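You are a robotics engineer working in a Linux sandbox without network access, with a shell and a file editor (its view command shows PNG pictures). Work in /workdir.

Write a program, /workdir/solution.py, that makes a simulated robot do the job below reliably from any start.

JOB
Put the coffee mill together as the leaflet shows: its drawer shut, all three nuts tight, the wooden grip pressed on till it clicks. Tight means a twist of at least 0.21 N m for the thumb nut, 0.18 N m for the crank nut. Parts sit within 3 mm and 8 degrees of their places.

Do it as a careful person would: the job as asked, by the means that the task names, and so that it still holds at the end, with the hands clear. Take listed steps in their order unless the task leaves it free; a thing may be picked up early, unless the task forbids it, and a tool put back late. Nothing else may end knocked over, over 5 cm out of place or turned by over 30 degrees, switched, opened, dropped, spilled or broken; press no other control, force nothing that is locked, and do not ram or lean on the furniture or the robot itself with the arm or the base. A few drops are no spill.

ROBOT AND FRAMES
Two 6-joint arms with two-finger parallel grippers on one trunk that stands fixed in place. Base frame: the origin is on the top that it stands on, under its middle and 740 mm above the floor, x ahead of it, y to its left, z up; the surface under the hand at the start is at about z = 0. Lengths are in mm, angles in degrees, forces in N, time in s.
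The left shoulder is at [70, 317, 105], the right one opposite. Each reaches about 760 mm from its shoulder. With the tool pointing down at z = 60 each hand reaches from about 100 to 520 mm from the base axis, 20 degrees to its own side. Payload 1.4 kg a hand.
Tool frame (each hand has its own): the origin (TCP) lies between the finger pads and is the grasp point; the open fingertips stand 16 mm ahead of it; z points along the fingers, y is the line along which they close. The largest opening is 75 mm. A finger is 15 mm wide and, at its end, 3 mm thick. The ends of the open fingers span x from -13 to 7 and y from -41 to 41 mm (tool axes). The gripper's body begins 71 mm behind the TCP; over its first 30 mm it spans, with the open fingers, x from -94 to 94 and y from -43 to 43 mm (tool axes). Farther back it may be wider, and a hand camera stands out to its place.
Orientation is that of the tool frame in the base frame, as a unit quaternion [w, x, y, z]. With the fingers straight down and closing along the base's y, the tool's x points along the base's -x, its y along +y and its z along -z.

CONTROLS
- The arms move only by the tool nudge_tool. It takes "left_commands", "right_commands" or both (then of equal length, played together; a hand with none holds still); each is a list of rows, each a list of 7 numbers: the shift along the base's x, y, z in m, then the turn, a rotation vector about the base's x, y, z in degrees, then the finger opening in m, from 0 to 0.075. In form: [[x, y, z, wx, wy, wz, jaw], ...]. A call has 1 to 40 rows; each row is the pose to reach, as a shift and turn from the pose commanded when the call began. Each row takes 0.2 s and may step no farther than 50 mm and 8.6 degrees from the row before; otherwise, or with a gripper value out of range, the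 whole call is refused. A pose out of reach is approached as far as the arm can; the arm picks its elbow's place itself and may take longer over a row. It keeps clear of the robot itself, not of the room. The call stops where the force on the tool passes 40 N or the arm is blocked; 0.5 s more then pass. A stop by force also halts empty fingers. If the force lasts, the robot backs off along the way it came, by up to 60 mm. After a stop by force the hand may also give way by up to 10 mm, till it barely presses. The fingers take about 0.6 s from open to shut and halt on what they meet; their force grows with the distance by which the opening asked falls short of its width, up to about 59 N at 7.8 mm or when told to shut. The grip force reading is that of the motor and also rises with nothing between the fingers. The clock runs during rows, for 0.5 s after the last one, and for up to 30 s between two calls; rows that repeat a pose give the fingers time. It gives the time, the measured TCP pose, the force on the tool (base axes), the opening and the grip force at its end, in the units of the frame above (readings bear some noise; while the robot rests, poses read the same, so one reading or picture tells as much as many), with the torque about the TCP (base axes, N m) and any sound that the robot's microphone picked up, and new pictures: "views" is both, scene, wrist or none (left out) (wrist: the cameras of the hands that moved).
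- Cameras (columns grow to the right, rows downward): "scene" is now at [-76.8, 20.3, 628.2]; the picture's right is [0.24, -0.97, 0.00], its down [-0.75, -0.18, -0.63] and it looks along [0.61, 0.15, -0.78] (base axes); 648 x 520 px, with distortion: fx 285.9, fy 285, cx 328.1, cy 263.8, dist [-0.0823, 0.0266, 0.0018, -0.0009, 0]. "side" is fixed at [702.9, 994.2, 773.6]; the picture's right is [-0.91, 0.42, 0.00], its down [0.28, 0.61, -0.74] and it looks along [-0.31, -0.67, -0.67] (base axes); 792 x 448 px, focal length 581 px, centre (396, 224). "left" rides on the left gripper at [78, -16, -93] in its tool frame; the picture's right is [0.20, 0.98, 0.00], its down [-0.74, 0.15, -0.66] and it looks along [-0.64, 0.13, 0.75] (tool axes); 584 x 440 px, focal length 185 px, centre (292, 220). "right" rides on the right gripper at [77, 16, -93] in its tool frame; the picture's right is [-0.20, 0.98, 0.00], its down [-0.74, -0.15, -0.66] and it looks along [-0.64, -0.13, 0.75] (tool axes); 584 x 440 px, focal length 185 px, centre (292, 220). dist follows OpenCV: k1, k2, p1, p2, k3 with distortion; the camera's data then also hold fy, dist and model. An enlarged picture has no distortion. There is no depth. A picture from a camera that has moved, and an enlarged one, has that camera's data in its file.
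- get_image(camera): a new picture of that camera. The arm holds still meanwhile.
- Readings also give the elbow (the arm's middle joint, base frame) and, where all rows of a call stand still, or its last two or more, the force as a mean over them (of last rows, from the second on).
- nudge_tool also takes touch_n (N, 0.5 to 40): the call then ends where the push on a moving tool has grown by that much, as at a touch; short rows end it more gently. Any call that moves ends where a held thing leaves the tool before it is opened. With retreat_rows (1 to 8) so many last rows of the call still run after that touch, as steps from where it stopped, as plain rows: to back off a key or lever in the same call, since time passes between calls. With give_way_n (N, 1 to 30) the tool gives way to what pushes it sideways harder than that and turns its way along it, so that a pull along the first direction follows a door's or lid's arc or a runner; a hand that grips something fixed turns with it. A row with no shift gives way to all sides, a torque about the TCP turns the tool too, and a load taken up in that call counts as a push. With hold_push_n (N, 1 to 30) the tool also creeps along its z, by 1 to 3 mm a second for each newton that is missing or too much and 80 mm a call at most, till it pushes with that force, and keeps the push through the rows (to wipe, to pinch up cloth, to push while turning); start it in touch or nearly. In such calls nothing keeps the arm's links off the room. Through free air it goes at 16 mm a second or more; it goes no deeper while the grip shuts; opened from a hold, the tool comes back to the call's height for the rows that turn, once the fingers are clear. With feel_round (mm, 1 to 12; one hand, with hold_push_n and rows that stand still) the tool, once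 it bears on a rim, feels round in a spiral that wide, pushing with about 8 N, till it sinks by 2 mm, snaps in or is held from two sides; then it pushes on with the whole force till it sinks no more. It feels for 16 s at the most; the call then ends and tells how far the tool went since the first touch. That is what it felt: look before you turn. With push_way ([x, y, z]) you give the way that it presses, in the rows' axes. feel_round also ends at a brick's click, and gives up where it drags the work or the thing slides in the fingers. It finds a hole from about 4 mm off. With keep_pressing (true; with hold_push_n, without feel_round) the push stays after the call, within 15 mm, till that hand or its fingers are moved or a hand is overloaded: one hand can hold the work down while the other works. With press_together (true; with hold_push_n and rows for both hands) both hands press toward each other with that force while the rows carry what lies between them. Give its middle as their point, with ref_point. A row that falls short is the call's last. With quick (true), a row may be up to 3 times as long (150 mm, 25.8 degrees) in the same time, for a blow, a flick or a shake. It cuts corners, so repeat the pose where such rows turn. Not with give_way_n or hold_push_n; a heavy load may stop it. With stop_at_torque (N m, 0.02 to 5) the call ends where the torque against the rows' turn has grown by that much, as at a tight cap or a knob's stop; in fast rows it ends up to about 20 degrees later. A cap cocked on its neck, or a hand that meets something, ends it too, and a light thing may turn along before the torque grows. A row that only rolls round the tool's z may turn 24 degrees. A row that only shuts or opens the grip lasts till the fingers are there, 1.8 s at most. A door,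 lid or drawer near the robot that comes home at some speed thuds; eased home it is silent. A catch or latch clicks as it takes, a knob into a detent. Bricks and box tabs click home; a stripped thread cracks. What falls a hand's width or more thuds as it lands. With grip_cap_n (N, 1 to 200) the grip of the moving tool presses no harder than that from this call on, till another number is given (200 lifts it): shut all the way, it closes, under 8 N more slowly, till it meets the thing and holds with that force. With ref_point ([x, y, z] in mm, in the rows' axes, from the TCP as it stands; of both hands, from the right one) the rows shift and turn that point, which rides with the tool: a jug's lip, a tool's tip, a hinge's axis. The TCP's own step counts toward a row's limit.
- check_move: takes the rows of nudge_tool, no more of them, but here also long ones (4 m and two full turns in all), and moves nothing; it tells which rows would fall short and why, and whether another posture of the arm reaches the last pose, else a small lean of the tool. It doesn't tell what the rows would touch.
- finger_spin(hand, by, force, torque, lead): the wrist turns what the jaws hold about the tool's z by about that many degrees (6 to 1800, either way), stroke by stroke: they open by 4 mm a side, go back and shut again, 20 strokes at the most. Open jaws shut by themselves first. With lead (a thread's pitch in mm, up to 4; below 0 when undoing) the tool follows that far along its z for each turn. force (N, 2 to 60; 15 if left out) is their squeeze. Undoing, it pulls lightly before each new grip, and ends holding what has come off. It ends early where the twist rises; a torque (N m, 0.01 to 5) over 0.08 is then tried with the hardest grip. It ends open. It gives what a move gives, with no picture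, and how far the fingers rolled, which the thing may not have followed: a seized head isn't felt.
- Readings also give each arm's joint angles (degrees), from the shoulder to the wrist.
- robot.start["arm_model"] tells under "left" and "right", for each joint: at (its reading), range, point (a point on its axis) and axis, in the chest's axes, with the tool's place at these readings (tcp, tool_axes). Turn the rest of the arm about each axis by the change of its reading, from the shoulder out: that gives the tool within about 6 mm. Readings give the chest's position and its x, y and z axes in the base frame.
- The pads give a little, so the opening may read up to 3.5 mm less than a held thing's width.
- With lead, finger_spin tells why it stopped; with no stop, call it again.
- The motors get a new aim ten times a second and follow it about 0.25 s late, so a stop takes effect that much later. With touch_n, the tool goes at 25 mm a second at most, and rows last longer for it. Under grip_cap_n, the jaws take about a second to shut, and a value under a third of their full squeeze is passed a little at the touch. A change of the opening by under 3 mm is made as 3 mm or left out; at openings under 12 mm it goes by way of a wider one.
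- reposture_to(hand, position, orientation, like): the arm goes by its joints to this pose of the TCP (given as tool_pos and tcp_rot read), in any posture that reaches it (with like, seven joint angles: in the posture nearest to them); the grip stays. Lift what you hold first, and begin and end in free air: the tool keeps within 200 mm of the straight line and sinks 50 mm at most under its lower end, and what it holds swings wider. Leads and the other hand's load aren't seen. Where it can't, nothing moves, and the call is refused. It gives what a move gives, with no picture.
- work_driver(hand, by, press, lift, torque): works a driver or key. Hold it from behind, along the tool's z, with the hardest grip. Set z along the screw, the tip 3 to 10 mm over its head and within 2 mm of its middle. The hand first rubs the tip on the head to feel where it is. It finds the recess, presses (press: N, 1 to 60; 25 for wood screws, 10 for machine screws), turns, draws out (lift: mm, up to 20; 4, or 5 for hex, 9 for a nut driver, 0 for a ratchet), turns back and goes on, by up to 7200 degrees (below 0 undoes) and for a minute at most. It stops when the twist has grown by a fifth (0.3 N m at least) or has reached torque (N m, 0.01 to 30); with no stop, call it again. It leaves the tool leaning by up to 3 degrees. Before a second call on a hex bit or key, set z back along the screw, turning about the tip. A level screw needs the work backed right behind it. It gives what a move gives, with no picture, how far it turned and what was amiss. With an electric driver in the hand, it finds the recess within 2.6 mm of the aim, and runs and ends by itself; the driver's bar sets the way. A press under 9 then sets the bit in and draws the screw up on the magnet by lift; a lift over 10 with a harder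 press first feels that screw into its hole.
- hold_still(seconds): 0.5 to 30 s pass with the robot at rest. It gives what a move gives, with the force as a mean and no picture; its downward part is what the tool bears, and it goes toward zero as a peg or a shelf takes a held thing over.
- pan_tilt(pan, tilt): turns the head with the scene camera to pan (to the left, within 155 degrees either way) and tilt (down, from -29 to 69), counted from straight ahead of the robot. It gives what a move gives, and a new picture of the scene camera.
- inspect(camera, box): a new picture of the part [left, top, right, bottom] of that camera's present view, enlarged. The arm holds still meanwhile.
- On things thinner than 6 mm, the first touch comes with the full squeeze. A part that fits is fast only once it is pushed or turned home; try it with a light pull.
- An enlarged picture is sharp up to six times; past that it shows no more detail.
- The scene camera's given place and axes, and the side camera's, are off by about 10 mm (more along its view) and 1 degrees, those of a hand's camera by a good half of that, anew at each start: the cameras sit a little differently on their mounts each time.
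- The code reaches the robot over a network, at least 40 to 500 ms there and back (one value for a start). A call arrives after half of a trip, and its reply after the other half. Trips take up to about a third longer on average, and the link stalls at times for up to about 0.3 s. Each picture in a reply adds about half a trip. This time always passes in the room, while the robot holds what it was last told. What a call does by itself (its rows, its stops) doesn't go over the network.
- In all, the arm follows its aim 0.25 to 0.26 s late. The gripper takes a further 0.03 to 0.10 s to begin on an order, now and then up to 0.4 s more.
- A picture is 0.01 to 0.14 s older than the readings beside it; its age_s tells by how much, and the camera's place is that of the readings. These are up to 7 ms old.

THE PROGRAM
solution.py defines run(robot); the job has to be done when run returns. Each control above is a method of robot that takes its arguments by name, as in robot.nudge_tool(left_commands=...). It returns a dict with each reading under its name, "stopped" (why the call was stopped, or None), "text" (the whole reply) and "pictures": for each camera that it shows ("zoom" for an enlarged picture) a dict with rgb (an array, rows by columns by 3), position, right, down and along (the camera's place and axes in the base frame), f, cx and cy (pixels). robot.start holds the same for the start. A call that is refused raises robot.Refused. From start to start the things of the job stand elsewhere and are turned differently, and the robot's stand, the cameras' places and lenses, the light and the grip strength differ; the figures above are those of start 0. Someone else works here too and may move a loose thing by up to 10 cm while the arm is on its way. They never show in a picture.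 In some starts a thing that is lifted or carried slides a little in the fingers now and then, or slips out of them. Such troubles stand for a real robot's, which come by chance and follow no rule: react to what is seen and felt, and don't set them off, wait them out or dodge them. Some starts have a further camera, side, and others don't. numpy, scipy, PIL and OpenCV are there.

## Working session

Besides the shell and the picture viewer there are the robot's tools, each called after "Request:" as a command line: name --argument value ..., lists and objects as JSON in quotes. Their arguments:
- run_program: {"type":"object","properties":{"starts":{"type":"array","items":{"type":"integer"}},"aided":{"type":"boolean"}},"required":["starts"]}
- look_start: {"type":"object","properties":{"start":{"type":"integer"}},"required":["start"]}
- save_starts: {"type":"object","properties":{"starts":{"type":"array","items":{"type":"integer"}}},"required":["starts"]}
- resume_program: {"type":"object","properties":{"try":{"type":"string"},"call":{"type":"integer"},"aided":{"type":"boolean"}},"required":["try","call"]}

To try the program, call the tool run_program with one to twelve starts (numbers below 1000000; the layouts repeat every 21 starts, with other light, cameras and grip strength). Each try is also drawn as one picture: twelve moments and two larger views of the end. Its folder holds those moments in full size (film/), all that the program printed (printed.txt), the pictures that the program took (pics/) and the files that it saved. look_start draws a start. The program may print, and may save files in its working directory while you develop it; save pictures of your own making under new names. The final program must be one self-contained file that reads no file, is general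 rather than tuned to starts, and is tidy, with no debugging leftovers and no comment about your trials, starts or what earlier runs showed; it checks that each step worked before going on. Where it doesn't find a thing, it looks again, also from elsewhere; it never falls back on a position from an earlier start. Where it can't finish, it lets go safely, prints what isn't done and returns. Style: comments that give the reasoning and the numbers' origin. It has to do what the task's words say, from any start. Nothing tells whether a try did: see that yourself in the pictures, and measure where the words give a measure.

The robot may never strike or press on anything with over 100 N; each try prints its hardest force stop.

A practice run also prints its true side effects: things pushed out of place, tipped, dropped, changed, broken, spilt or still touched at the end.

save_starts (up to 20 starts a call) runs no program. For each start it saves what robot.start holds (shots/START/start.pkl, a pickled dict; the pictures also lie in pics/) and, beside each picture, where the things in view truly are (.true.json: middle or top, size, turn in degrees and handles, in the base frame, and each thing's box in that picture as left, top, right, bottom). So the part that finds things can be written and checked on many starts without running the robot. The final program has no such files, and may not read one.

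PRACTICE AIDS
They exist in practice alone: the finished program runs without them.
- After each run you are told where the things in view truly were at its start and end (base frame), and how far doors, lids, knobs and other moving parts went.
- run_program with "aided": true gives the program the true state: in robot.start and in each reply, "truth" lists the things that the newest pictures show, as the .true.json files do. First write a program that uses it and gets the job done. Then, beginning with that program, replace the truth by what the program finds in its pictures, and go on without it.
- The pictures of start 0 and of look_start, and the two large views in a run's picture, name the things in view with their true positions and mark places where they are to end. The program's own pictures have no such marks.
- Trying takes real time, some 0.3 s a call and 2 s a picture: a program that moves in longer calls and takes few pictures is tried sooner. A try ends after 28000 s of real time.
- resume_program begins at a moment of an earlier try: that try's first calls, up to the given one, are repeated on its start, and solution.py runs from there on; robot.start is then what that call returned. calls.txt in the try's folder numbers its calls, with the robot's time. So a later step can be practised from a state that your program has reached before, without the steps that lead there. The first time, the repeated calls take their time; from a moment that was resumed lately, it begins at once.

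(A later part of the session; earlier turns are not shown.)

```bash
cd /workdir && grep -n "    def " src/k_plan.py; sed -n '/def rake_way/,/def put_aside_way/p' src/k_plan.py; sed -n 92,105p src/j_grasps.py; cat tmp/t216.py tmp/t208.py tmp/rv.py
```

```text
13:    def __init__(self, side, grasp, goal, score, balls, blockers, tool=None, tight=(), leeway=30.0):
31:    def __init__(self, bench, skip=(), mill=None):
39:    def in_the_way(self, balls):
45:    def rate(self, side, grasp, goal, poses, gap=None, load=None, margin=2):
73:    def picks(self, kind, T, side, grasp):
84:    def holds(self, kind, T, grasps):
101:    def fitting_ways(self, kind, C, seats=None, crank=0.0):
109:    def facings(self, kind, C, side, grasp, judge, stud=0.0):
116:    def stroke_way(self, kind, C, judge, arc):
130:    def thumb_nut_ways(self, C, stud):
135:    def crank_grasp_ways(self, C, crank, grasps, before):
141:    def crank_nut_ways(self, C, crank):
155:    def grip_ways(self, C, crank):
159:    def drawer_ways(self, C):
174:    def shutting_ways(self, C, left):
181:    def suits_drawer(self, C):
184:    def crank_span(self, C, crank):
188:    def suits_mill(self, C, span, cranks):
198:    def case_move(self, suits):
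235:    def spots(self, thing, keep_out, sides):
256:    def put_aside_way(self, thing, holds, wanted=(), keep_out=None, chance=0):
262:        def worth(T, sides):
289:    def rake_way(self, thing):
309:    def lanes(self, thing, judge):
322:    def slide_ways(self, thing):
327:        def hooks(R, direction):
338:        def pushes(R, direction):
352:        def swings_clear(room, tool, end):
372:    def swing_way(self, crank, turn, grasps, before):
    def rake_way(self, thing):
        """With the hand rolled over, the camera no longer limits the lean and the arm reaches some 40 mm
        farther. A corner of the shut fingers then drops into a hole and draws the thing in by `extra`."""
        judge, ways = Judge(self, [thing]), []
        for side, (hole, radius), roll, lean, short in itertools.product(SIDES, HOOKS.get(thing.kind, ()), (-55, 55, -65, 65, -80, 80), range(40, 73), (0, 1.5, 3)):
            hole = apply(thing.T, hole)
            if norm(hole - ARM_FOOT[side]) < 600:
                continue
            outward = unit((hole - ARM_FOOT[side]) * (1, 1, 0))
            R = tool_rot(heading(outward), lean) @ rz(roll)
            corner = min(TIP_CORNERS @ R.T, key=lambda point: point[2])
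            tool = pose(hole + (max(9 - radius, -radius / 3) - short) * outward - 0.4 * radius * Z - corner, R)
            lane = np.array([(*(thing.middle - share * outward)[:2], 10, thing.kind.radius) for share in (15, 30)])
            way = judge.rate(side, Grasp(0, inv(thing.T) @ tool, lean / 2 + 4 * short + 3 * (abs(roll) < 60), 0), thing.T, [tool, backed_off(tool, 30), shifted(tool, -35 * outward)], margin=0)
            if way:
                way.extra, way.balls = -35 * outward, np.vstack([way.balls, lane])
                way.blockers = judge.in_the_way(way.balls)[0]
                ways.append(way)
        return best(ways)

    def lanes(self, thing, judge):
        """The straight slides that get a thing away from the robot, the leaflet or the case, best first.
        Each is given with its worth, which is mostly how well the thing can be picked up at its end."""
        fixed, lanes = np.vstack([judge.rooms["left"].solids, judge.rooms["left"].column]), []
        for direction, length in itertools.product(map(along, range(0, 360, 20)), (40, 70)):
            lane = np.array([(*(thing.middle + share * direction)[:2], 14, thing.kind.radius) for share in np.linspace(0, length, 8)])
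            rooms = gaps_to(fixed, lane).min(1)
            if rooms[-1] > rooms[0] + 6 and rooms.min() > rooms[0] - 2 and self.on_table(lane[-1]) > 40:
                hold = best(judge.holds(thing.kind, shifted(thing.T, length * direction), moving_grasps(thing)))
                worth = (hold.score if hold else -40) + (rooms[-1] - rooms[0] - length) / 6 - length / 15 - 20 * len(judge.in_the_way(lane[1:])[0])
                lanes.append((worth, length * direction, lane[1:]))
        return sorted(lanes, key=lambda lane: -lane[0])

    def slide_ways(self, thing):
        """A thing that lies too near something to be gripped is slid out by `extra` with the shut fingers.
        They hook into its hole, or push at its foot so that it doesn't tip; the hand may stand any way."""
        judge, own, hand, ways = Judge(self, [thing]), thing.blocks(), hand_balls(0, vec(78, 0, -93)), []

        def hooks(R, direction):
            """A corner has to get 1.4 mm into the hole, and its face that pulls must be steep or it rides up."""
            points = TIP_EDGES @ R.T
            lowest = points[points[:, 2].argmin()]
            inside = points[points[:, 2] < lowest[2] + 1.4] - lowest
            middle = vec(*(inside.min(0) + inside.max(0))[:2] / 2, 0)
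            if thing.toppled or cdist(inside[:, :2], [middle[:2]]).max() > 4.2 or (inside @ direction).max() > 1.6:
                return []
            aside = middle - (middle @ direction) * direction
            return [pose(apply(thing.T, hole) + (radius - 2.5) * direction - aside - 3 * Z - lowest, R) for hole, radius in HOOKS.get(thing.kind, ())]

        def pushes(R, direction):
            """The hand comes down just behind the thing, and what meets it first has to be low enough."""
            placed = np.c_[(hand[:, :3] - FINGER_TIP) @ R.T, hand[:, 3]]
            tip = vec(*thing.middle[:2], 3 + R[2] @ FINGER_TIP - (TIP_CORNERS @ R[2]).min())
            placed = placed[placed[:, 2] - placed[:, 3] + tip[2] < own[:, 8].max() + 3]
            for back in range(round(thing.kind.radius / 2), round(thing.kind.radius) + 20, 2):
                balls = placed + (*(tip - back * direction), 0)
                gaps = gaps_to(own, balls).min(1)
                if gaps.min() > 3:
                    low = min(balls[gaps.argmin(), 2], own[:, 8].max()) < max(1.1 * thing.kind.radius, 11)
                    ahead = gaps_to(own, balls + (*5 * direction, 0)).min() < gaps.min() - 4
                    return [pose(tip - back * direction - R @ FINGER_TIP, R)] if low and ahead else []
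            return []

        def swings_clear(room, tool, end):
            """Near the arm's own column, the wrist swings some three times as far as the fingers go."""
            joints = (solve_arm(room.side, between(tool, end, share)) for share in np.linspace(0, 1, 7)[1:-1])
            return all(q is not None and room.gaps(q, room.balls(q, 0))[1:].min() > 0 for q in joints)

        for rank, (worth, slide, lane) in enumerate(self.lanes(thing, judge)):
            if rank >= 3 and not all(way.cramped for way in ways):
                break
            for facing, lean, roll in itertools.product(range(0, 360, 20), (12, 25, 35, 48, 62), range(0, 360, 30)):
                R = tool_rot(facing, lean) @ rz(roll)
                for side, tool in itertools.product(SIDES, hooks(R, unit(slide)) + pushes(R, unit(slide))):
                    end = shifted(tool, slide + 4 * unit(slide))
                    tipping = 12 * (apply(tool, FINGER_TIP)[2] > 1.4 * thing.kind.radius)
                    way = judge.rate(side, Grasp(0, inv(thing.T) @ tool, tipping, 0), thing.T, [tool, backed_off(tool, 30), end, backed_off(end, 30)])
                    if way and swings_clear(judge.rooms[side], tool, end):
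                        way.extra, way.balls, way.score = end[:3, 3] - tool[:3, 3], np.vstack([way.balls, lane]), way.score + worth - 15 * way.cramped
                        way.blockers = judge.in_the_way(way.balls)[0]
                        ways.append(way)
        return ranked(ways)

    def swing_way(self, crank, turn, grasps, before):
        """The hold that takes the crank farthest through a turn; `extra` is the tool's poses on the way."""
        C, ways = self.bearings.case(), []
        marks = np.linspace(0, turn, math.ceil(abs(turn) / 12) + 1)[1:]
        judges = [Judge(self, mill=mill_blocks(C, before, crank + mark)) for mark in marks]
        for start, share in itertools.product(self.crank_grasp_ways(C, crank, grasps, before)[:40], (0, 0.7)):
            way = Way(start.side, start.grasp, start.goal, start.score, start.balls, [], start.tool, start.tight)
            way.extra = []
            for mark, judge in zip(marks, judges):
                # The pin turns between the pads, so the hand needn't turn all the way with the crank.
                P = C @ seat_of(CRANK, crank + mark)
                tool = turned(P @ start.grasp.tool, (share - 1) * mark * Z, apply(P, (CRANK_THROW, 0, 0)))
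                step = judge.rate(start.side, start.grasp, P, [tool, tool @ pose((0, 0, -30))], 40)
                if not step or step.blockers:
                    break
                way.extra.append(tool)
                way.tight += step.tight[:1]
                way.score, way.balls, way.turn = way.score + 10, np.vstack([way.balls, step.balls]), mark
            ways += [way] * bool(way.extra)
        return best(ways)
# It is shut by the knob: pinched, or else pushed with the side of the shut fingers.
DRAWER_SHUTS = (clear_of(DRAWER, [pinch(18.5, 19, 8, lean, facing, (0, -24)) for lean in (-25, -12, 0, 15, 40, 52) for facing in (90, 270)])
                + [Grasp(0, pinch(0, 17, 10, lean, facing, (0, -33.5)).tool, 6, 0) for lean in (-15, 0, 20, 35, 48) for facing in (0, 180)])
# The case can't be lifted. It is slid, pinched between the burr's recess and the top's edge.
CASE_GRASPS = [pinch(41.2, 82.5, 6, lean, facing, (0, y)) for lean in (-15, 0, 15, 30, 42, 52) for facing in (0, 180) for y in (-39.2, 39.2)]
# In the crank's frame: holding its pin, turning it by the grip, and squeezing the grip on against its underside.
PIN_GRASPS = [pinch_at(8, (CRANK_THROW, 0, 23), lean, facing) for lean in (50, 70, 90) for facing in ROUND]
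KNOB_GRASPS = [pinch_at(27, (CRANK_THROW, 0, 34), lean, facing) for lean in (50, 70, 90) for facing in ROUND]
SQUEEZES = [Grasp(48, pose((CRANK_THROW, 0, 26), tool_rot(facing, 90) @ rz(roll)) @ pose((3, 0, -3)), opening=75) for facing in ROUND for roll in (-90, 90)]
# Holes by which a thing out of reach can be drawn along: their middles and radii. A nut's hole doesn't catch a fingertip.
HOOKS = {kind: [((0, 0, kind.height), 4.8)] for kind in (WASHER, CONE, COVER, GRIND_RING, LOCK_RING)}
HOOKS.update({BURR: [((0, 0, BURR.height), 13.9)], CRANK: [((0, 0, 13.6), 4)], HOPPER: [((x, 0, 5.2), 4.9) for x in (-STUD_OUT, STUD_OUT)],
              DRAWER: [((0, y, 35.4), 20) for y in (24, 48, 72)]})

from tmp.rv import *
b,v=bench('runs/056_start216/v131.pkl')
b.table=np.array([(-200,-900),(900,-900),(900,900),(-200,900)],float); b.surroundings=lambda:[]
for t in b.things:
    if t.T[2,3]>60 : t.seat=inv(b.bearings.case())@t.T
    print(t.kind.name,t.T[:3,3],'%.0f'%yaw_of(t.T))
h=b.the(HOPPER); print(h.T,HOPPER.stance(h.T),HOPPER.stances[1],heading(h.T[:3,2]))
j=Judge(b,[h])
for gr in moving_grasps(h):
    T=h.T@gr.tool; out=[]
    for side in SIDES:
        for P in (T,backed_off(T,40)):
            q=solve_arm(side,P)
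            if q is None: out.append('-'); continue
            room=j.rooms[side]; gp=room.gaps(q,room.balls(q,gr.opening)); out.append('%s slack %.0f gap %.0f@%d'%(q.round(),slack(side,P),gp.min(),gp.argmin()))
    print('w',gr.width,'z',T[:3,2],T[:3,3],'tips %.0f'%HOPPER.tips(gr.put)[0],out[2:])
from tmp.rv import *
import re,ast
b,v=bench('runs/056_start208/v168.pkl')
top=apply(b.bearings.case(),(0,0,206)); rim=[apply(b.bearings.case(),(29*math.cos(a),29*math.sin(a),147)) for a in np.linspace(0,6.28,24)]
for l in open('runs/056_start208/replies.txt'):
    m=re.match(r"#(\d+) .*nudge_tool.*\('right', (\[.*?\]), (\[.*?\]), .*(\[[^\[]*\])\)",l)
    if m and (675<int(m[1])<776):
        q=joints_from_reading('right',ast.literal_eval(m[4])); tq=q+b.bearings.bend('right',q)
        sh,el,wr,cr,T=arm_points('right',tq); R=rz(tq[0])@ry(tq[1]+tq[2]); le=re.search(r'up to (\d+)',l)
        p=(top-el)@R
        if abs(p[1])<45: print(m[1],q[:3],'top in forearm frame',p,le and le[0],m[3])
from tmp.fake import *
def bench(f):
    """a Mill around a saved view"""
    v=dev.loadview(g,f); d=v.d; b=Mill.__new__(Mill); b.robot=None; b.refuted=[]; b.spindle_drawn=True; b.shunned=[]; b.table=None; b.bearings=Bearings(d['mounts']); b.bearings.x=d['x'].copy(); b.bearings.P=d['P'].astype(float)
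    b.arms={s:Arm(s,b) for s in SIDES}
    for s,a in b.arms.items(): a.q=d['q'][s]; a.gap=d['gap'][s]
    K={k.name:k for k in g.values() if isinstance(k,Kind)}; b.things=[Thing(K[n],T,b) for n,T in d['things']]
    run=os.path.dirname(f); b.table_tints={}
    for n in ('scene','left','right'):
        class W: rgb=cv2.imread(f'{run}/pics/000_{n}.png')[...,::-1]
        b.table_tints[n]=table_tint(W)
    b.blank_arms(v); b.look=lambda *a,**k:v; b.given=lambda n:v.given
    return b,v
```

```bash
cd /workdir && cat src/x_dev.py; grep -n "HOPPER = " -B3 -A10 src/c_parts.py; grep -n "^GRIP = \|^CRANK = " -A5 src/c_parts.py
```

```text
# ---- development only ----
import pickle, os, traceback
np.set_printoptions(precision=1,suppress=True,linewidth=220)
_LOG=open('log.txt','a')
_CALLS=open('replies.txt','a')
def log(*a):
    print(*a,file=_LOG,flush=True)
def truth_things(t):
    t=t['things'] if isinstance(t,dict) else t
    out={}
    for x in t: out[x['name']+('2' if x['name'] in out else '')]=x
    return out
TRUTH={}; _T0=time.time()
class Spy:
    def __init__(s,robot):
        s._r=robot; s.start=robot.start; s.Refused=robot.Refused; s.n=0; s.calls=0; s.clock=0; s.truth=robot.start.get('truth'); s.last=robot.start
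        if s.truth: TRUTH.update(truth_things(s.truth))
    def __getattr__(s,name):
        f=getattr(s._r,name)
        def call(**k):
            r=f(**k); s.calls+=1; s.clock=r.get('clock',s.clock)
            if 'left_tool_pos' in r: s.last=r
            if r.get('truth'): s.truth=r['truth']; TRUTH.update(truth_things(s.truth))
            extra=[l for l in r['text'].split('\n') if not l.startswith(('left_','right_','chest','clock','head pan','truth'))] if name not in('inspect','get_image') else []
            side='left' if 'left_commands' in k else 'right' if 'right_commands' in k else None
            print('#%d %.1f [%.0f] %s'%(s.calls,s.clock,time.time()-_T0,name),[len(v) if isinstance(v,list) else v for v in k.values()],[l[:400] for l in extra],
                  side and name!='check_move' and (side,r[side+'_tool_pos'],r[side+'_force'],r[side+'_finger_gap'],r[side+'_grasp_force'],r[side+'_joint angles']),file=_CALLS,flush=True)
            if r.get('stopped') or name!='check_move' and any(w in r['text'] for w in ('sound','heard','click','thud','crack','reach')): log('   !! #%d %.0fs %s'%(s.calls,s.clock,name),r.get('stopped'),[e[:200] for e in extra])
            return r
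        return call
_look=Rig.look
def _look2(self,name,points=None,around=0.0):
    v=_look(self,name,points,around); s=self.robot; v.n=s.n
    d=dict(f=v.f,cx=v.centre[0]+.5,cy=v.centre[1]+.5,camera=v.camera,name=name,given=v.given,x=self.bearings.x.copy(),P=self.bearings.P.astype(np.float32),mounts=self.bearings.mounts,truth=s.truth,call=s.calls,
           q={k:a.q for k,a in self.arms.items()},gap={k:a.gap for k,a in self.arms.items()},T={k:a.T for k,a in self.arms.items()},
           things=[(t.kind.name,t.T) for t in getattr(self,'things',[])],
           png=cv2.imencode('.jpg',v.rgb[...,::-1],[cv2.IMWRITE_JPEG_QUALITY,97])[1])
    pickle.dump(d,open('v%03d.pkl'%s.n,'wb')); s.n+=1
    return v
Rig.look=_look2
NAMES={'mill case':(CASE,(0,8)),'grounds drawer':(DRAWER,(0,-33.5)),'outer burr':(BURR,(0,0)),'steel spindle':(SPINDLE,(0,0)),'thrust washer':(WASHER,(0,0)),'cone burr':(CONE,(0,0)),'spindle sleeve':(SLEEVE,(0,0)),'red hopper':(HOPPER,(0,0)),'hopper cover':(COVER,(0,0)),'notched grind ring':(GRIND_RING,(0,0)),'lock ring':(LOCK_RING,(0,0)),'crank arm':(CRANK,(-34.5,0)),'thumb nut':(THUMB_NUT,(0,0)),'thumb nut2':(THUMB_NUT,(0,0)),'crank nut':(CRANK_NUT,(0,0)),'wooden crank grip':(GRIP,(0,0))}
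def true_pose(n,t=None):
    t=t or TRUTH[n]; k,off=NAMES[n]
    return flat(*t['centre'][:2],t['yaw'],t['foot_top_z'][0])@pose((*off,0))
def truth_of(b,thing):
    """the true pose of a thing in the true case's frame, from the newest picture"""
    c=[(norm(vec(*x['centre'])-thing.middle),x) for x in b.robot.truth or [] if x['name'] in NAMES and NAMES[x['name']][0] is thing.kind]
    if not c or 'mill case' not in TRUTH: return ''
    x=min(c,key=lambda c:c[0])[1]; T=inv(true_pose('mill case'))@true_pose(x['name'],x)
    return 'TRUE %s yaw %.0f tilt %s'%(T[:3,3],yaw_of(T),x['tilt'])
def _d(x):
    if isinstance(x,Thing): return x.kind.name
    if isinstance(x,Kind): return x.name
    if isinstance(x,Arm): return x.side
    if isinstance(x,Way): return 'way(%s lean %.0f w%.0f score %.0f extra %s blk %s)'%(x.side,math.degrees(math.acos(np.clip(-x.grasp.tool[2,2],-1,1))),x.grasp.width,x.score,x.extra if np.isscalar(x.extra) else '',[t.kind.name for t in x.blockers])
    if isinstance(x,Fit): return 'fit(%.2f n%d s%.1f %s)'%(x.cover,x.count,x.strain,x.step)
    if isinstance(x,np.ndarray) and x.size==3: return str(x)
    if isinstance(x,tuple): return ' '.join(map(_d,x)).strip()
    if isinstance(x,(str,bool,type(None))): return str(x)
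    if isinstance(x,(int,float)): return '%.1f'%x
    return ''
def _at(b): return '#%d %.0fs'%(b.robot.calls,b.robot.clock)
def _after(cls,name):
    f=getattr(cls,name)
    def w(self,*a,**k):
        r=f(self,*a,**k); t=next((x for x in a if isinstance(x,Thing)),None) or next((x.held for x in a if isinstance(x,Arm)),None)
        log('      %s v%d #%d'%(name,self.robot.n-1,self.robot.calls),_d(a),'=>',_d(r),truth_of(self,t) if t and name in('sight_seated','sight_tilt') else ''); return r
    setattr(cls,name,w)
def _before(cls,name):
    f=getattr(cls,name)
    def w(self,*a,**k):
        log('  >',name,_at(self),'cpu %.0f'%time.process_time(),_d(a)); return f(self,*a,**k)
    setattr(cls,name,w)
for _n in ('sight_case','sight_fingers','sight_loose','sight_seated','sight_held','sight_tilt','sight_spindle'): _after(Bench,_n)
for _n in ('take_thing','put_down','rake','slide_case','clear','put_away','find_all','confirm','forget','reach_crank','screw','swing_crank','feel_in'): _before(Mill,_n)
_adopt=Survey.adopt
def _adopt2(self,t):
    _adopt(self,t); log('      FOUND',t.kind.name,t.middle,'%.0f'%yaw_of(t.T),'v%d'%(self.robot.n-1))
Survey.adopt=_adopt2
_sink=Hands.sink
def _sink2(self,arm,T,*a,**k):
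    C=inv(self.bearings.case()); H=arm.hold if arm.held else np.eye(4); p0=(C@arm.T@H)[:3,3]; r=_sink(self,arm,T,*a,**k)
    log('        sink #%d'%self.robot.calls,r,p0,'->',(C@arm.T@H)[:3,3],'short %.1f'%(arm.T[2,3]-T[2,3]),'F',self.robot.last[arm.side+'_force']); return r
Hands.sink=_sink2
def _stroked(self,nut,arm,helper,tight,angle):
    k=self.k=getattr(self,'k',0)+1 if nut.turned>130 else 0
    if self.robot.truth and (tight or k%6==2): self.robot.get_image(camera='scene')
    log('        stroke',k,_at(self),'twist %.2f gap %.1f turned %.2f %s %.0f'%(self.robot.last[arm.side+'_torque'][2],arm.gap,nut.turned/360,'TIGHT' if tight else '',angle),'lag',(arm.aimed-arm.T)[:3,3],'%.1f'%rotvec(arm.aim@inv(arm.read))[2],'z %.1f'%nut.seat[2,3],helper and (helper.aimed-helper.T)[:3,3] if helper else '',truth_of(self,nut) if tight or k%6==2 else '')
Mill.stroked=_stroked
def _troubled(self,t):
    log('  TROUBLE',_at(self),t,[f.name for f in traceback.extract_tb(t.__traceback__)][1:])
    if not isinstance(t,Trouble): log('CRASH',traceback.format_exc())
Mill.troubled=_troubled
def _shared():
    g=globals(); out={n:v for n,v in g.items() if isinstance(v,(Kind,type)) and n[0]!='_'}
    for k,gs in GRASPS.items(): out.update({'%s/%d'%(k.name,i):x for i,x in enumerate(gs+SHIFTS.get(k,[]))})
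    return out
def dump(b,tag):
    b.take(b.robot.hold_still(seconds=0.5)); ids={id(v):n for n,v in _shared().items()}; ids[id(b.robot)]='robot'
    class P(pickle.Pickler):
        def persistent_id(s,o): return ids.get(id(o))
    lenses=b.lenses; b.lenses={n:{k:(v if k!='rgb' else np.broadcast_to(np.uint8(0),v.shape[:2]+(0,))) for k,v in l.items()} for n,l in lenses.items()}
    P(open('state_%s.pkl'%tag,'wb')).dump((b,TRUTH,b.robot.calls,b.robot.n)); b.lenses=lenses
def load_state(f,robot):
    sh=_shared(); sh['robot']=robot
    class U(pickle.Unpickler):
        def persistent_load(s,n): return sh[n]
    b,t,robot.calls,robot.n=U(open(f,'rb')).load(); TRUTH.update(t)
    b.__dict__.setdefault('refuted',[]); b.__dict__.setdefault('spindle_drawn',False)
    for x in b.arms.values(): x.__dict__.setdefault('barred',[])
    for x in b.things: x.__dict__.setdefault('faint',False); x.__dict__.setdefault('tumbled',False); x.__dict__.setdefault('unsure',False)
    return b
def report(b):
    if not b.robot.truth: return
    b.robot.get_image(camera='scene')
    for t in b.things:
        if t.seat is not None: log('END',t.kind.name,truth_of(b,t))
def drive(b,first=0,last=99):
    steps=b.steps()
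    try:
        for k,step in list(enumerate(steps))[first:last]:
            log('STEP',k,step[0],_at(b),'cpu %.0f'%time.process_time(),'real %.0f'%(time.time()-_T0)); b.insist(*step[1:]); dump(b,k+1); log('   state',k+1,'call',b.robot.calls)
        log('ALL DONE',_at(b))
    except Trouble as e: log('FAILED',_at(b),e); print('FAILED',e)
    except Exception: log('CRASH',_at(b),traceback.format_exc()); print('CRASH'); return
    b.stand_clear(); report(b); import resource; log('FINISHED',_at(b),'rss',resource.getrusage(resource.RUSAGE_SELF).ru_maxrss//1024,'cpu %.0f'%time.process_time(),'real %.0f'%(time.time()-_T0))
def run(robot):
    drive(Mill(Spy(robot)))
121-WASHER = Kind("thrust washer", ring(9.5, 8, "bronze"), stances=(UPRIGHT, ON_EDGE))
122-CONE = Kind("cone burr", lathe([(11.9, 0), (11.8, 9), (8, 22), (4.65, 22), (4.65, 0)], "steel"), stances=(UPRIGHT, (106, 0), UPSIDE_DOWN))
123-SLEEVE = Kind("sleeve", ring(9, 27, "white"), stances=(UPRIGHT, ON_EDGE))
124:HOPPER = Kind("hopper", hopper_mesh(), [post(29, 0, 58.5), slab(-75, 75, -15, 15, 0, 5.2, 15)], 180, stances=(UPRIGHT, ON_SIDE, (180, 90)))
125-THUMB_NUT = Kind("thumb nut", lathe([(8, 0), (8, 4.8), (14.4, 4.8), (14.4, 13.8), (4.4, 13.8), (4.4, 0)], ["brass"] + ["black"] * 4 + ["brass"]),
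126-                 margin=50, stances=(UPRIGHT, ON_EDGE, UPSIDE_DOWN))
127-COVER = Kind("hopper cover", lathe([(23.7, 0), (23.7, 7), (29, 7), (29, 16), (4.8, 16), (4.8, 0)], "black"), stances=(UPRIGHT, ON_EDGE, UPSIDE_DOWN))
128-GRIND_RING = Kind("grind ring", ring(18.5, 12, "brass"), stances=(UPRIGHT, ON_EDGE))
129-LOCK_RING = Kind("lock ring", ring(13, 8, "blue"), stances=(UPRIGHT, ON_EDGE))
130-CRANK = Kind("crank arm", crank_mesh(), [post(12, 0, 14), slab(0, CRANK_THROW, -7, 7, 0, 10), post(11, 0, 10, CRANK_THROW), post(4, 10, 28, CRANK_THROW)],
131-             360, stances=(UPRIGHT, ON_SIDE, (90, -90), (170, 180)))
132-CRANK_NUT = Kind("crank nut", lathe([(3.3, 10), (3.3, 0.5), (13.7, 0.5), (13.7, 13), (12.95, 14.3), (10.2, 17.3), (7, 19.1), (2, 20)], ["black"] + ["steel"] * 6, False),
133-                 margin=60, stances=(UPRIGHT, ON_EDGE, UPSIDE_DOWN))
134-GRIP = Kind("wooden grip", lathe([(4, 10), (4.5, 0), (12, 0), (12, 20.1), (13.9, 26), (12.9, 33), (6.8, 38)], ["black"] + ["beech"] * 2 + ["oak"] * 3, False),
130:CRANK = Kind("crank arm", crank_mesh(), [post(12, 0, 14), slab(0, CRANK_THROW, -7, 7, 0, 10), post(11, 0, 10, CRANK_THROW), post(4, 10, 28, CRANK_THROW)],
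131-             360, stances=(UPRIGHT, ON_SIDE, (90, -90), (170, 180)))
132-CRANK_NUT = Kind("crank nut", lathe([(3.3, 10), (3.3, 0.5), (13.7, 0.5), (13.7, 13), (12.95, 14.3), (10.2, 17.3), (7, 19.1), (2, 20)], ["black"] + ["steel"] * 6, False),
133-                 margin=60, stances=(UPRIGHT, ON_EDGE, UPSIDE_DOWN))
134:GRIP = Kind("wooden grip", lathe([(4, 10), (4.5, 0), (12, 0), (12, 20.1), (13.9, 26), (12.9, 33), (6.8, 38)], ["black"] + ["beech"] * 2 + ["oak"] * 3, False),
135-            stances=((85.5, 0), UPRIGHT, UPSIDE_DOWN))
136-CRANK_HUB = lathe([(11.9, 0), (11.9, 13.6)], "iron", False)
137-SPINDLE_END = lathe([(3, SPINDLE_FOOT + SQUARE_TOP), (3, SPINDLE_FOOT + SPINDLE_LENGTH - 0.8), (2.2, SPINDLE_FOOT + SPINDLE_LENGTH)], "steel", False, 24)
138-
139-# --------------------------------------------------------------------------------------
```

```bash
cd /workdir && sed -n '/STEP 18/,$p' runs/056_start203/log.txt | cut -c1-170 | head -60; for s in 202 204 209 211 212 214 215 219 220; do echo == $s; sed -n '/STEP 18/,/STEP 19/p' runs/056_start$s/log.txt | grep -E "sink|sight_seated|TROUBLE" | cut -c1-150 | tail -12; done | head -120
```

```text
STEP 18 press the wooden grip on #907 1536s cpu 78 real 3080
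      sight_seated v213 #909 crank arm scene 1.0 2.0 2.0 5.0 => fit(0.67 n433 s1.8 [ 0.3 -1.2 -1.2  0.7 -0.8 -6.7]) 
  > take_thing #909 1536s cpu 79 wooden grip way(left lean 75 w24 score 14 extra  blk [])
      sight_loose v214 #912 wooden grip left => fit(0.71 n592 s3.1 [-1.8 -5.5 -3.1  1.3  0.1  1.1]) 
      sight_held v215 #917 left => fit(0.50 n547 s3.2 [-0.1 -0.2 -3.8  4.7  0.1  0.1]) 
      sight_held v216 #919 left => fit(0.47 n311 s0.3 [-0.   0.  -0.1  0.1  0.1 -0. ]) 
      sight_case v217 #920 left 0.5 => None 
      sight_case v218 #921 left 0.5 => None 
      sight_case v219 #922 left 0.6 => None 
      sight_case v220 #923 scene 0.5 => fit(0.66 n188 s1.3 [-0.5 -0.5 -0.4 -0.1  0.1 -0.3]) 
      sight_seated v221 #924 crank arm left 1.0 2.0 2.0 5.0 => fit(0.86 n471 s1.8 [-1.6  0.4  1.7 -0.2  1.3  0.5]) 
  > feel_in #924 1560s cpu 82 left
        sink #927 False [ 71.1  -4.9 209.3] -> [ 71.5  -3.  207.7] short 4.2 F [0.6, -1.0, 2.6]
        sink #931 False [ 71.4  -6.2 210.6] -> [ 71.3  -5.2 208.2] short 3.3 F [1.5, -0.9, 2.2]
        sink #936 False [ 71.4  -3.8 210.8] -> [ 72.1  -1.9 208. ] short 2.6 F [-1.3, 0.5, 2.6]
        sink #939 False [ 71.   -7.4 210.5] -> [ 71.7  -5.4 208.3] short 3.0 F [-0.1, 0.8, 2.4]
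        sink #942 False [ 70.   -6.1 211.9] -> [ 70.7  -4.4 208.4] short 2.9 F [-0.5, 0.9, 2.1]
        sink #945 False [ 72.4  -4.7 211.3] -> [ 73.   -2.3 208.3] short 2.8 F [0.2, -1.3, 2.6]
        sink #948 False [ 70.2  -3.3 211.1] -> [ 70.7  -2.  208.2] short 2.7 F [1.5, -3.7, 3.9]
        sink #952 False [ 72.4  -6.5 211.6] -> [ 72.1  -6.  208.2] short 2.7 F [0.5, -1.8, 2.7]
        sink #955 False [ 71.9  -2.  211.2] -> [ 72.2  -0.8 208.3] short 2.8 F [-0.1, -1.1, 2.7]
        sink #961 True [ 70.2  -8.3 212.1] -> [ 70.7  -9.6 204.6] short -0.8 F [1.0, -0.6, 0.6]
        sink #962 True [ 70.7  -9.6 204.6] -> [ 71.4  -9.6 201.3] short -0.1 F [-0.8, 1.3, -0.2]
        sink #963 True [ 71.4  -9.6 201.3] -> [ 70.7  -8.5 196.9] short 0.5 F [-0.4, -0.3, 1.7]
   !! #964 1617s nudge_tool None ["left joints allow a turn about the tool's z of: [120.0, -110.0]", 'heard: thud']
  > reach_crank #966 1622s cpu 83 way(right lean 90 w48 score 16 extra  blk [])
      sight_seated v222 #968 crank arm right 1.0 2.0 2.0 5.0 => fit(0.76 n300 s2.5 [ 2.4  1.5 -0.1  0.6 -1.4  7.1]) 
  TROUBLE #973 1635s the grip doesn't click home ['fit_grip']
      sight_case v223 #976 scene 0.5 => fit(0.69 n317 s0.7 [-0.5 -0.5 -0.2 -0.   0.  -0.1]) 
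      sight_seated v225 #978 crank arm scene 1.0 2.0 2.0 5.0 => fit(0.80 n292 s1.7 [-0.1 -2.  -1.9 -0.4 -0.6 -1. ]) 
  > reach_crank #978 1636s cpu 83 way(right lean 90 w48 score 16 extra  blk [])
      sight_seated v226 #981 crank arm right 1.0 2.0 2.0 5.0 => fit(0.74 n267 s1.8 [ 0.4  1.   2.1  0.8  1.4 -1. ]) 
  TROUBLE #986 1657s the grip doesn't click home ['fit_grip']
      sight_case v227 #989 scene 0.5 => fit(0.84 n187 s0.4 [-0.3 -0.3 -0.2 -0.   0.  -0. ]) 
      sight_seated v229 #991 crank arm scene 1.0 2.0 2.0 5.0 => fit(0.75 n199 s1.7 [-1.  -1.  -1.7  0.9 -2.   1.8]) 
  > reach_crank #992 1665s cpu 84 way(left lean 90 w48 score 16 extra  blk [])
      sight_seated v230 #994 crank arm left 1.0 2.0 2.0 5.0 => fit(0.89 n447 s2.8 [-2.2  2.  -1.  -1.4  3.2 -1.7]) 
  TROUBLE #999 1678s the grip doesn't click home ['fit_grip']
      sight_case v231 #1002 scene 0.5 => fit(0.79 n92 s0.3 [-0.1 -0.2 -0.2 -0.   0.  -0. ]) 
      sight_seated v233 #1004 crank arm scene 1.0 2.0 2.0 5.0 => fit(0.73 n146 s2.8 [ 2.1 -1.8  1.2  2.4 -3.6  1.3]) 
  > reach_crank #1005 1688s cpu 85 way(right lean 90 w48 score 15 extra  blk [])
      sight_seated v234 #1007 crank arm right 1.0 2.0 2.0 5.0 => fit(0.85 n291 s2.3 [ 1.7 -0.4  2.5 -1.7  1.   0.4]) 
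  TROUBLE #1012 1702s the grip doesn't click home ['fit_grip']
      sight_case v235 #1015 scene 0.5 => fit(0.76 n105 s0.5 [-0.3 -0.3 -0.  -0.   0.  -0. ]) 
      sight_seated v237 #1017 crank arm scene 1.0 2.0 2.0 5.0 => fit(0.77 n278 s2.6 [-1.7 -0.7 -3.3 -2.1  1.  -3.6]) 
  > reach_crank #1017 1704s cpu 85 way(right lean 90 w48 score 15 extra  blk [])
      sight_seated v238 #1019 crank arm right 1.0 2.0 2.0 5.0 => fit(0.77 n304 s1.9 [0.2 1.4 2.1 1.7 0.6 0.3]) 
  TROUBLE #1024 1721s the grip doesn't click home ['fit_grip']
      sight_case v239 #1027 scene 0.5 => fit(0.77 n256 s0.2 [ 0.  -0.2 -0.  -0.  -0.  -0. ]) 
      sight_seated v241 #1029 crank arm scene 1.0 2.0 2.0 5.0 => fit(0.77 n252 s1.8 [-0.4 -1.4 -2.  -1.8 -0.6 -1.6]) 
  > reach_crank #1029 1722s cpu 86 way(right lean 90 w48 score 15 extra  blk [])
      sight_seated v242 #1031 crank arm right 1.0 2.0 2.0 5.0 => fit(0.88 n415 s2.0 [-0.1  2.   2.1  0.9 -0.7  0.3]) 
  TROUBLE #1036 1736s the grip doesn't click home ['fit_grip']
      sight_case v243 #1039 scene 0.5 => fit(0.70 n314 s0.3 [-0.  -0.2 -0.  -0.   0.   0. ]) 
      sight_seated v245 #1041 crank arm scene 1.0 2.0 2.0 5.0 => fit(0.79 n271 s1.2 [ 0.4 -1.2 -1.3 -0.2 -0.2  0.3]) 
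  > reach_crank #1041 1738s cpu 87 way(right lean 90 w48 score 14 extra  blk [])
      sight_seated v246 #1043 crank arm right 1.0 2.0 2.0 5.0 => fit(0.79 n284 s1.9 [ 1.9  1.2  1.8  0.4  0.2 -0.3]) 
  TROUBLE #1048 1754s the grip doesn't click home ['fit_grip']
      sight_case v247 #1051 scene 0.5 => fit(0.70 n316 s0.2 [-0.  -0.3 -0.  -0.   0.  -0. ]) 
      sight_seated v249 #1053 crank arm scene 1.0 2.0 2.0 5.0 => fit(0.80 n268 s2.3 [-1.4 -1.6 -3.1 -1.   0.3 -0.5]) 
== 202
        sink #796 True [ 73.4  -3.1 208.8] -> [ 73.3  -3.4 203.2] short 0.8 F [-0.2, -0.2, 1.3]
        sink #797 False [ 73.3  -3.4 203.2] -> [ 72.8  -3.  201.6] short 3.1 F [-0.4, -0.4, 2.1]
        sink #802 True [ 71.4  -5.9 207.7] -> [ 71.   -5.  201.9] short -0.6 F [-0.4, 0.5, 2.2]
        sink #803 False [ 71.   -5.  201.9] -> [ 71.2  -5.4 201. ] short 2.4 F [-0.1, 0.1, 1.2]
        sink #809 True [ 74.   -4.9 208.9] -> [ 73.6  -4.4 202.3] short -0.2 F [-1.2, -0.8, 1.1]
        sink #810 False [ 73.6  -4.4 202.3] -> [ 73.1  -5.9 201.4] short 2.9 F [-0.3, 0.1, 2.3]
        sink #816 True [ 70.7  -4.5 207.3] -> [ 70.9  -4.  202.4] short -0.1 F [-0.1, 0.3, 1.4]
        sink #817 False [ 70.9  -4.  202.4] -> [ 70.7  -3.5 201.2] short 2.6 F [-0.6, 0.9, 2.6]
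        sink #820 True [ 74.7  -3.6 208.6] -> [ 75.4  -3.6 203.4] short 0.9 F [0.0, 0.0, 1.0]
        sink #821 True [ 75.4  -3.6 203.4] -> [ 75.5  -3.5 199. ] short 0.5 F [0.8, -0.1, 1.7]
        sink #822 True [ 75.5  -3.5 199. ] -> [ 74.7  -4.  192.8] short -0.6 F [0.6, 0.0, 1.6]
      sight_seated v199 #826 crank arm right 1.0 2.0 2.0 5.0 => fit(0.62 n286 s1.2 [ 1.6 -0.9  0.6  0.9 -0.2 -0.2]) 
== 204
      sight_seated v221 #946 crank arm scene 1.0 2.0 2.0 5.0 => fit(0.80 n416 s2.0 [ 0.5  0.2 -1.1 -1.2  0.3 -8.4]) 
      sight_seated v229 #960 crank arm left 1.0 2.0 2.0 5.0 => fit(0.80 n408 s2.2 [-2.7 -0.9  1.8 -0.1 -0.2  0.1]) 
        sink #964 True [ 69.7  -6.  207.8] -> [ 69.8  -5.5 202.5] short 0.4 F [1.1, -1.4, 1.0]
        sink #965 True [ 69.8  -5.5 202.5] -> [ 69.9  -5.4 198.9] short 0.8 F [0.6, -1.7, 0.6]
        sink #966 True [ 69.9  -5.4 198.9] -> [ 70.   -4.7 192. ] short -1.1 F [-1.6, 3.9, -2.0]
      sight_seated v230 #971 crank arm left 1.0 2.0 2.0 5.0 => fit(0.64 n259 s1.2 [ 0.1  2.1  0.3  1.1 -0.1  0.5]) 
== 209
      sight_seated v194 #796 crank arm scene 1.0 2.0 2.0 5.0 => fit(0.69 n426 s2.1 [ 0.4 -1.2 -1.7  1.1 -1.2 -6.6]) 
      sight_seated v199 #807 crank arm right 1.0 2.0 2.0 5.0 => fit(0.56 n132 s0.8 [ 0.4 -0.3 -0.8 -0.3  0.8 -0.8]) 
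        sink #812 True [ 71.6  -5.2 204.6] -> [ 71.7  -5.1 199.9] short 0.4 F [-0.6, 0.5, -0.2]
        sink #813 True [ 71.7  -5.1 199.9] -> [ 71.5  -5.4 195.9] short 0.4 F [0.3, 0.4, 0.7]
        sink #815 True [ 71.5  -5.4 195.9] -> [ 72.1  -5.4 190.1] short -0.4 F [-0.4, 0.1, 0.4]
      sight_seated v200 #820 crank arm left 1.0 2.0 2.0 5.0 => fit(0.84 n408 s3.2 [-3.6  1.6  2.  -0.1  0.9 -0.2]) 
== 211
      sight_seated v197 #827 crank arm scene 1.0 2.0 2.0 5.0 => fit(0.69 n428 s2.0 [ 0.6  0.8 -1.1  1.6 -2.  -5.4]) 
      sight_seated v206 #845 crank arm left 1.0 2.0 2.0 5.0 => fit(0.67 n461 s3.1 [-0.5 -1.7  3.4 -0.3  2.2 -1.8]) 
        sink #849 False [ 70.4  -6.4 210. ] -> [ 71.5  -6.4 206. ] short 2.1 F [0.1, 1.6, 2.1]
        sink #854 False [ 71.4  -5.8 209.6] -> [ 71.1  -5.7 206.2] short 2.4 F [1.3, -0.2, -1.3]
        sink #859 True [ 71.2  -7.9 209.5] -> [ 71.2  -8.6 203.9] short 0.1 F [0.4, 1.5, 1.1]
        sink #860 True [ 71.2  -8.6 203.9] -> [ 71.6  -8.8 199.6] short -0.3 F [0.2, 2.1, 1.7]
        sink #861 True [ 71.6  -8.8 199.6] -> [ 69.7  -8.6 195.2] short 0.3 F [-1.5, 0.1, 0.7]
      sight_seated v207 #866 crank arm right 1.0 2.0 2.0 5.0 => fit(0.54 n157 s2.1 [-1.9 -2.2 -1.9 -1.2  0.3 -0.5]) 
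== 212
      sight_seated v183 #766 crank arm scene 1.0 2.0 2.0 5.0 => fit(0.60 n422 s1.4 [-0.1  0.  -1.4  0.1 -1.1 -4.8]) 
      sight_seated v191 #781 crank arm right 1.0 2.0 2.0 5.0 => fit(0.65 n459 s2.5 [-0.8 -1.4  2.9  0.5  1.3 -0.4]) 
        sink #786 False [ 71.   -3.6 210.6] -> [ 71.4  -3.3 206.3] short 2.1 F [-1.2, -0.9, 2.2]
        sink #792 False [ 72.2  -3.9 210.3] -> [ 71.   -3.6 206.1] short 1.8 F [-0.5, -1.4, 2.9]
        sink #798 False [ 68.8  -3.  211. ] -> [ 69.6  -3.6 206.2] short 2.1 F [0.5, -1.2, 1.8]
        sink #803 True [ 73.8  -4.6 209.4] -> [ 74.3  -4.5 205. ] short 0.9 F [0.0, -0.4, 2.2]
        sink #804 True [ 74.3  -4.5 205. ] -> [ 74.5  -4.1 200.8] short 0.7 F [-0.5, -0.7, 1.7]
        sink #805 True [ 74.5  -4.1 200.8] -> [ 73.6  -3.6 195.7] short 0.6 F [-0.6, 3.6, -0.7]
      sight_seated v192 #809 crank arm right 1.0 2.0 2.0 5.0 => fit(0.43 n136 s1.2 [-0.4  1.  -0.6  1.6 -0.3  0.5]) 
== 214
      sight_seated v185 #762 crank arm scene 1.0 2.0 2.0 5.0 => fit(0.75 n452 s2.6 [ -0.4   1.5  -1.6  -0.9  -0.4 -11. ]) 
      sight_seated v191 #778 crank arm right 1.0 2.0 2.0 5.0 => fit(0.68 n255 s1.1 [ 0.5  0.2 -0.2 -1.6  1.3  0.1]) 
        sink #783 True [ 70.6 -12.5 204.4] -> [ 70.3 -12.5 199.5] short 0.5 F [1.5, 4.5, 0.6]
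        sink #784 True [ 70.3 -12.5 199.5] -> [ 70.1 -12.6 194.4] short -0.6 F [0.3, 3.8, 1.3]
        sink #786 True [ 70.1 -12.6 194.4] -> [ 70.1 -13.  190.5] short 0.5 F [-0.4, 1.9, 0.5]
      sight_seated v192 #790 crank arm right 1.0 2.0 2.0 5.0 => fit(0.81 n432 s1.5 [ 0.7 -1.5  1.2  0.6  0.  -0.2]) 
== 215
      sight_seated v194 #745 crank arm scene 1.0 2.0 2.0 5.0 => fit(0.76 n435 s1.8 [ 0.3  0.1 -0.8 -0.9  0.  -8.3]) 
        sink #760 False [217.2 250.9  19.5] -> [216.9 250.9  14.7] short 2.2 F [0.0, -0.1, 1.2]
      sight_seated v205 #777 crank arm left 1.0 2.0 2.0 5.0 => fit(0.70 n474 s1.7 [ 0.   1.2  2.2  0.3 -0.1  0.8]) 
        sink #781 False [ 70.7  -7.7 208.8] -> [ 70.7  -7.7 205.7] short 2.0 F [2.0, -0.3, 2.1]
        sink #784 True [ 72.3  -6.9 209.1] -> [ 71.6  -6.9 204.4] short 0.8 F [0.8, 0.4, 1.9]
        sink #785 True [ 71.6  -6.9 204.4] -> [ 72.4  -6.6 200.2] short 0.6 F [-0.4, 0.7, 1.8]
        sink #786 True [ 72.4  -6.6 200.2] -> [ 72.3  -7.3 195.1] short 0.5 F [-0.2, -0.7, 0.2]
      sight_seated v206 #790 crank arm left 1.0 2.0 2.0 5.0 => fit(0.60 n143 s1.5 [-0.4  1.3 -1.4  1.9  0.4  0. ]) 
== 219
      sight_seated v189 #689 crank arm scene 1.0 2.0 2.0 5.0 => fit(0.74 n433 s2.3 [ 0.9  0.4 -1.5  1.  -1.4 -8.2]) 
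        sink #701 True [274.2 -62.6  17.3] -> [274.4 -61.8  12.9] short 0.3 F [-1.1, 0.6, 1.9]
      sight_seated v200 #717 crank arm right 1.0 2.0 2.0 5.0 => fit(0.74 n472 s1.9 [-0.8 -1.8  1.5 -0.4  1.5 -1.1]) 
        sink #722 False [ 70.5  -8.9 207.7] -> [ 70.8  -9.  203.7] short 1.2 F [1.1, -1.0, 1.1]
        sink #726 True [ 72.3 -10.1 209. ] -> [ 71.8 -10.1 202.3] short -0.2 F [-0.2, -0.2, 1.0]
        sink #727 True [ 71.8 -10.1 202.3] -> [ 72.3 -10.3 198.6] short 0.2 F [0.2, 0.0, 1.8]
        sink #728 True [ 72.3 -10.3 198.6] -> [ 72.2  -9.6 193.6] short 0.1 F [-0.2, -0.5, 1.6]
      sight_seated v201 #732 crank arm right 1.0 2.0 2.0 5.0 => fit(0.63 n210 s2.2 [ 2.1 -2.1 -1.5  0.4  0.2 -0.7]) 
== 220
      sight_seated v160 #704 crank arm scene 1.0 2.0 2.0 5.0 => fit(0.67 n394 s1.5 [-0.9 -1.2 -1.4  0.7 -0.2 -4.5]) 
      sight_seated v165 #717 crank arm left 1.0 2.0 2.0 5.0 => fit(0.61 n260 s1.1 [-0.4 -1.1 -0.1  0.2  1.2  0.3]) 
        sink #721 True [ 72.3  -0.1 208.4] -> [ 72.1  -0.5 202.5] short 0.4 F [-0.7, -2.6, 1.2]
        sink #722 True [ 72.1  -0.5 202.5] -> [ 73.   -0.2 198.3] short 0.2 F [1.0, 2.0, -0.8]
        sink #723 True [ 73.   -0.2 198.3] -> [ 72.9  -0.8 194. ] short 0.9 F [-1.1, -3.5, 2.1]
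      sight_seated v166 #728 crank arm right 1.0 2.0 2.0 5.0 => fit(0.79 n468 s1.7 [-1.2 -0.9  1.6 -1.4 -1.6 -0.1]) 
```

```bash
cd /workdir && ls runs/056_start203 | grep -v "^v[0-9]\|^state" ; sed -n '1,3p;500,503p' runs/056_start203/calls.txt | cut -c1-400; ls runs/056_start203/pics | wc -l; ls runs/056_start203/pics | tail -4; grep -n "note\b\|note(" src/*.py; head -30 src/a_geom.py; grep -n "links\[\|FINGERS\.\|link_balls" src/*.py | cut -c1-170; df -h . | tail -1
```

```text
calls.txt
film
film.png
log.txt
pics
printed.txt
replies.txt
solution.py
1 1.2 s nudge_tool
2 3.9 s nudge_tool
3 5.2 s nudge_tool
500 713.3 s nudge_tool
501 715.7 s nudge_tool
502 718.6 s nudge_tool
503 721.1 s nudge_tool
530
988_zoom.json
988_zoom.png
989_zoom.json
989_zoom.png
src/i_survey.py:106:            self.note(kind, fit, score, shown)
src/i_survey.py:132:            self.note(LEAFLET, fit, [score], [free.mean()])
src/i_survey.py:139:    def note(self, *a):
import functools
import itertools
import math
import re
import time

import cv2
import numpy as np
from scipy import ndimage, optimize
from scipy.spatial.distance import cdist
from scipy.spatial.transform import Rotation

# --------------------------------------------------------------------------------------
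# Poses. A pose is a 4 x 4 matrix; lengths are in mm and angles in degrees throughout.
# --------------------------------------------------------------------------------------

X, Y, Z = np.eye(3)


def vec(*values):
    return np.array(values, float)


def unit(v):
    v = np.asarray(v, float)
    return v / (np.linalg.norm(v) + 1e-12)


def norm(v):
    return float(np.linalg.norm(v))
src/f_room.py:40:def link_balls(side, q):
src/f_room.py:119:        links, T = link_balls(self.side, q)
src/f_room.py:124:        links, hand = balls[:FINGERS.start], balls[FINGERS.start:]
src/f_room.py:127:        own = min(gaps_to(self.column, hand).min() - 3, self.leeway(q, balls) + 4, least_gap(hand[-40:], links[:4]),
src/f_room.py:128:                  ((links[[9, 11], :2] - ARM_FOOT[self.side][:2]) @ along(q[0])[:2]).min() - 50)
src/f_room.py:139:        hand = balls[FINGERS.start:FINGERS.stop + len(BODY_BALLS) + 8]
src/h_bench.py:106:        links, T = link_balls(side, q)
src/h_bench.py:142:            links, T = link_balls(side, arm.true_q)
src/h_bench.py:145:            for balls in (links[:5], links[4:6], links[5:10]) + (() if side == view.name else (links[9:], hand[:-8], hand[-8:])):
src/k_plan.py:62:            clear = min(clear, gaps[:FINGERS.start].min(), gaps[FINGERS.stop:].min())
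/dev/vda        252G   17G   65G  21% /
```

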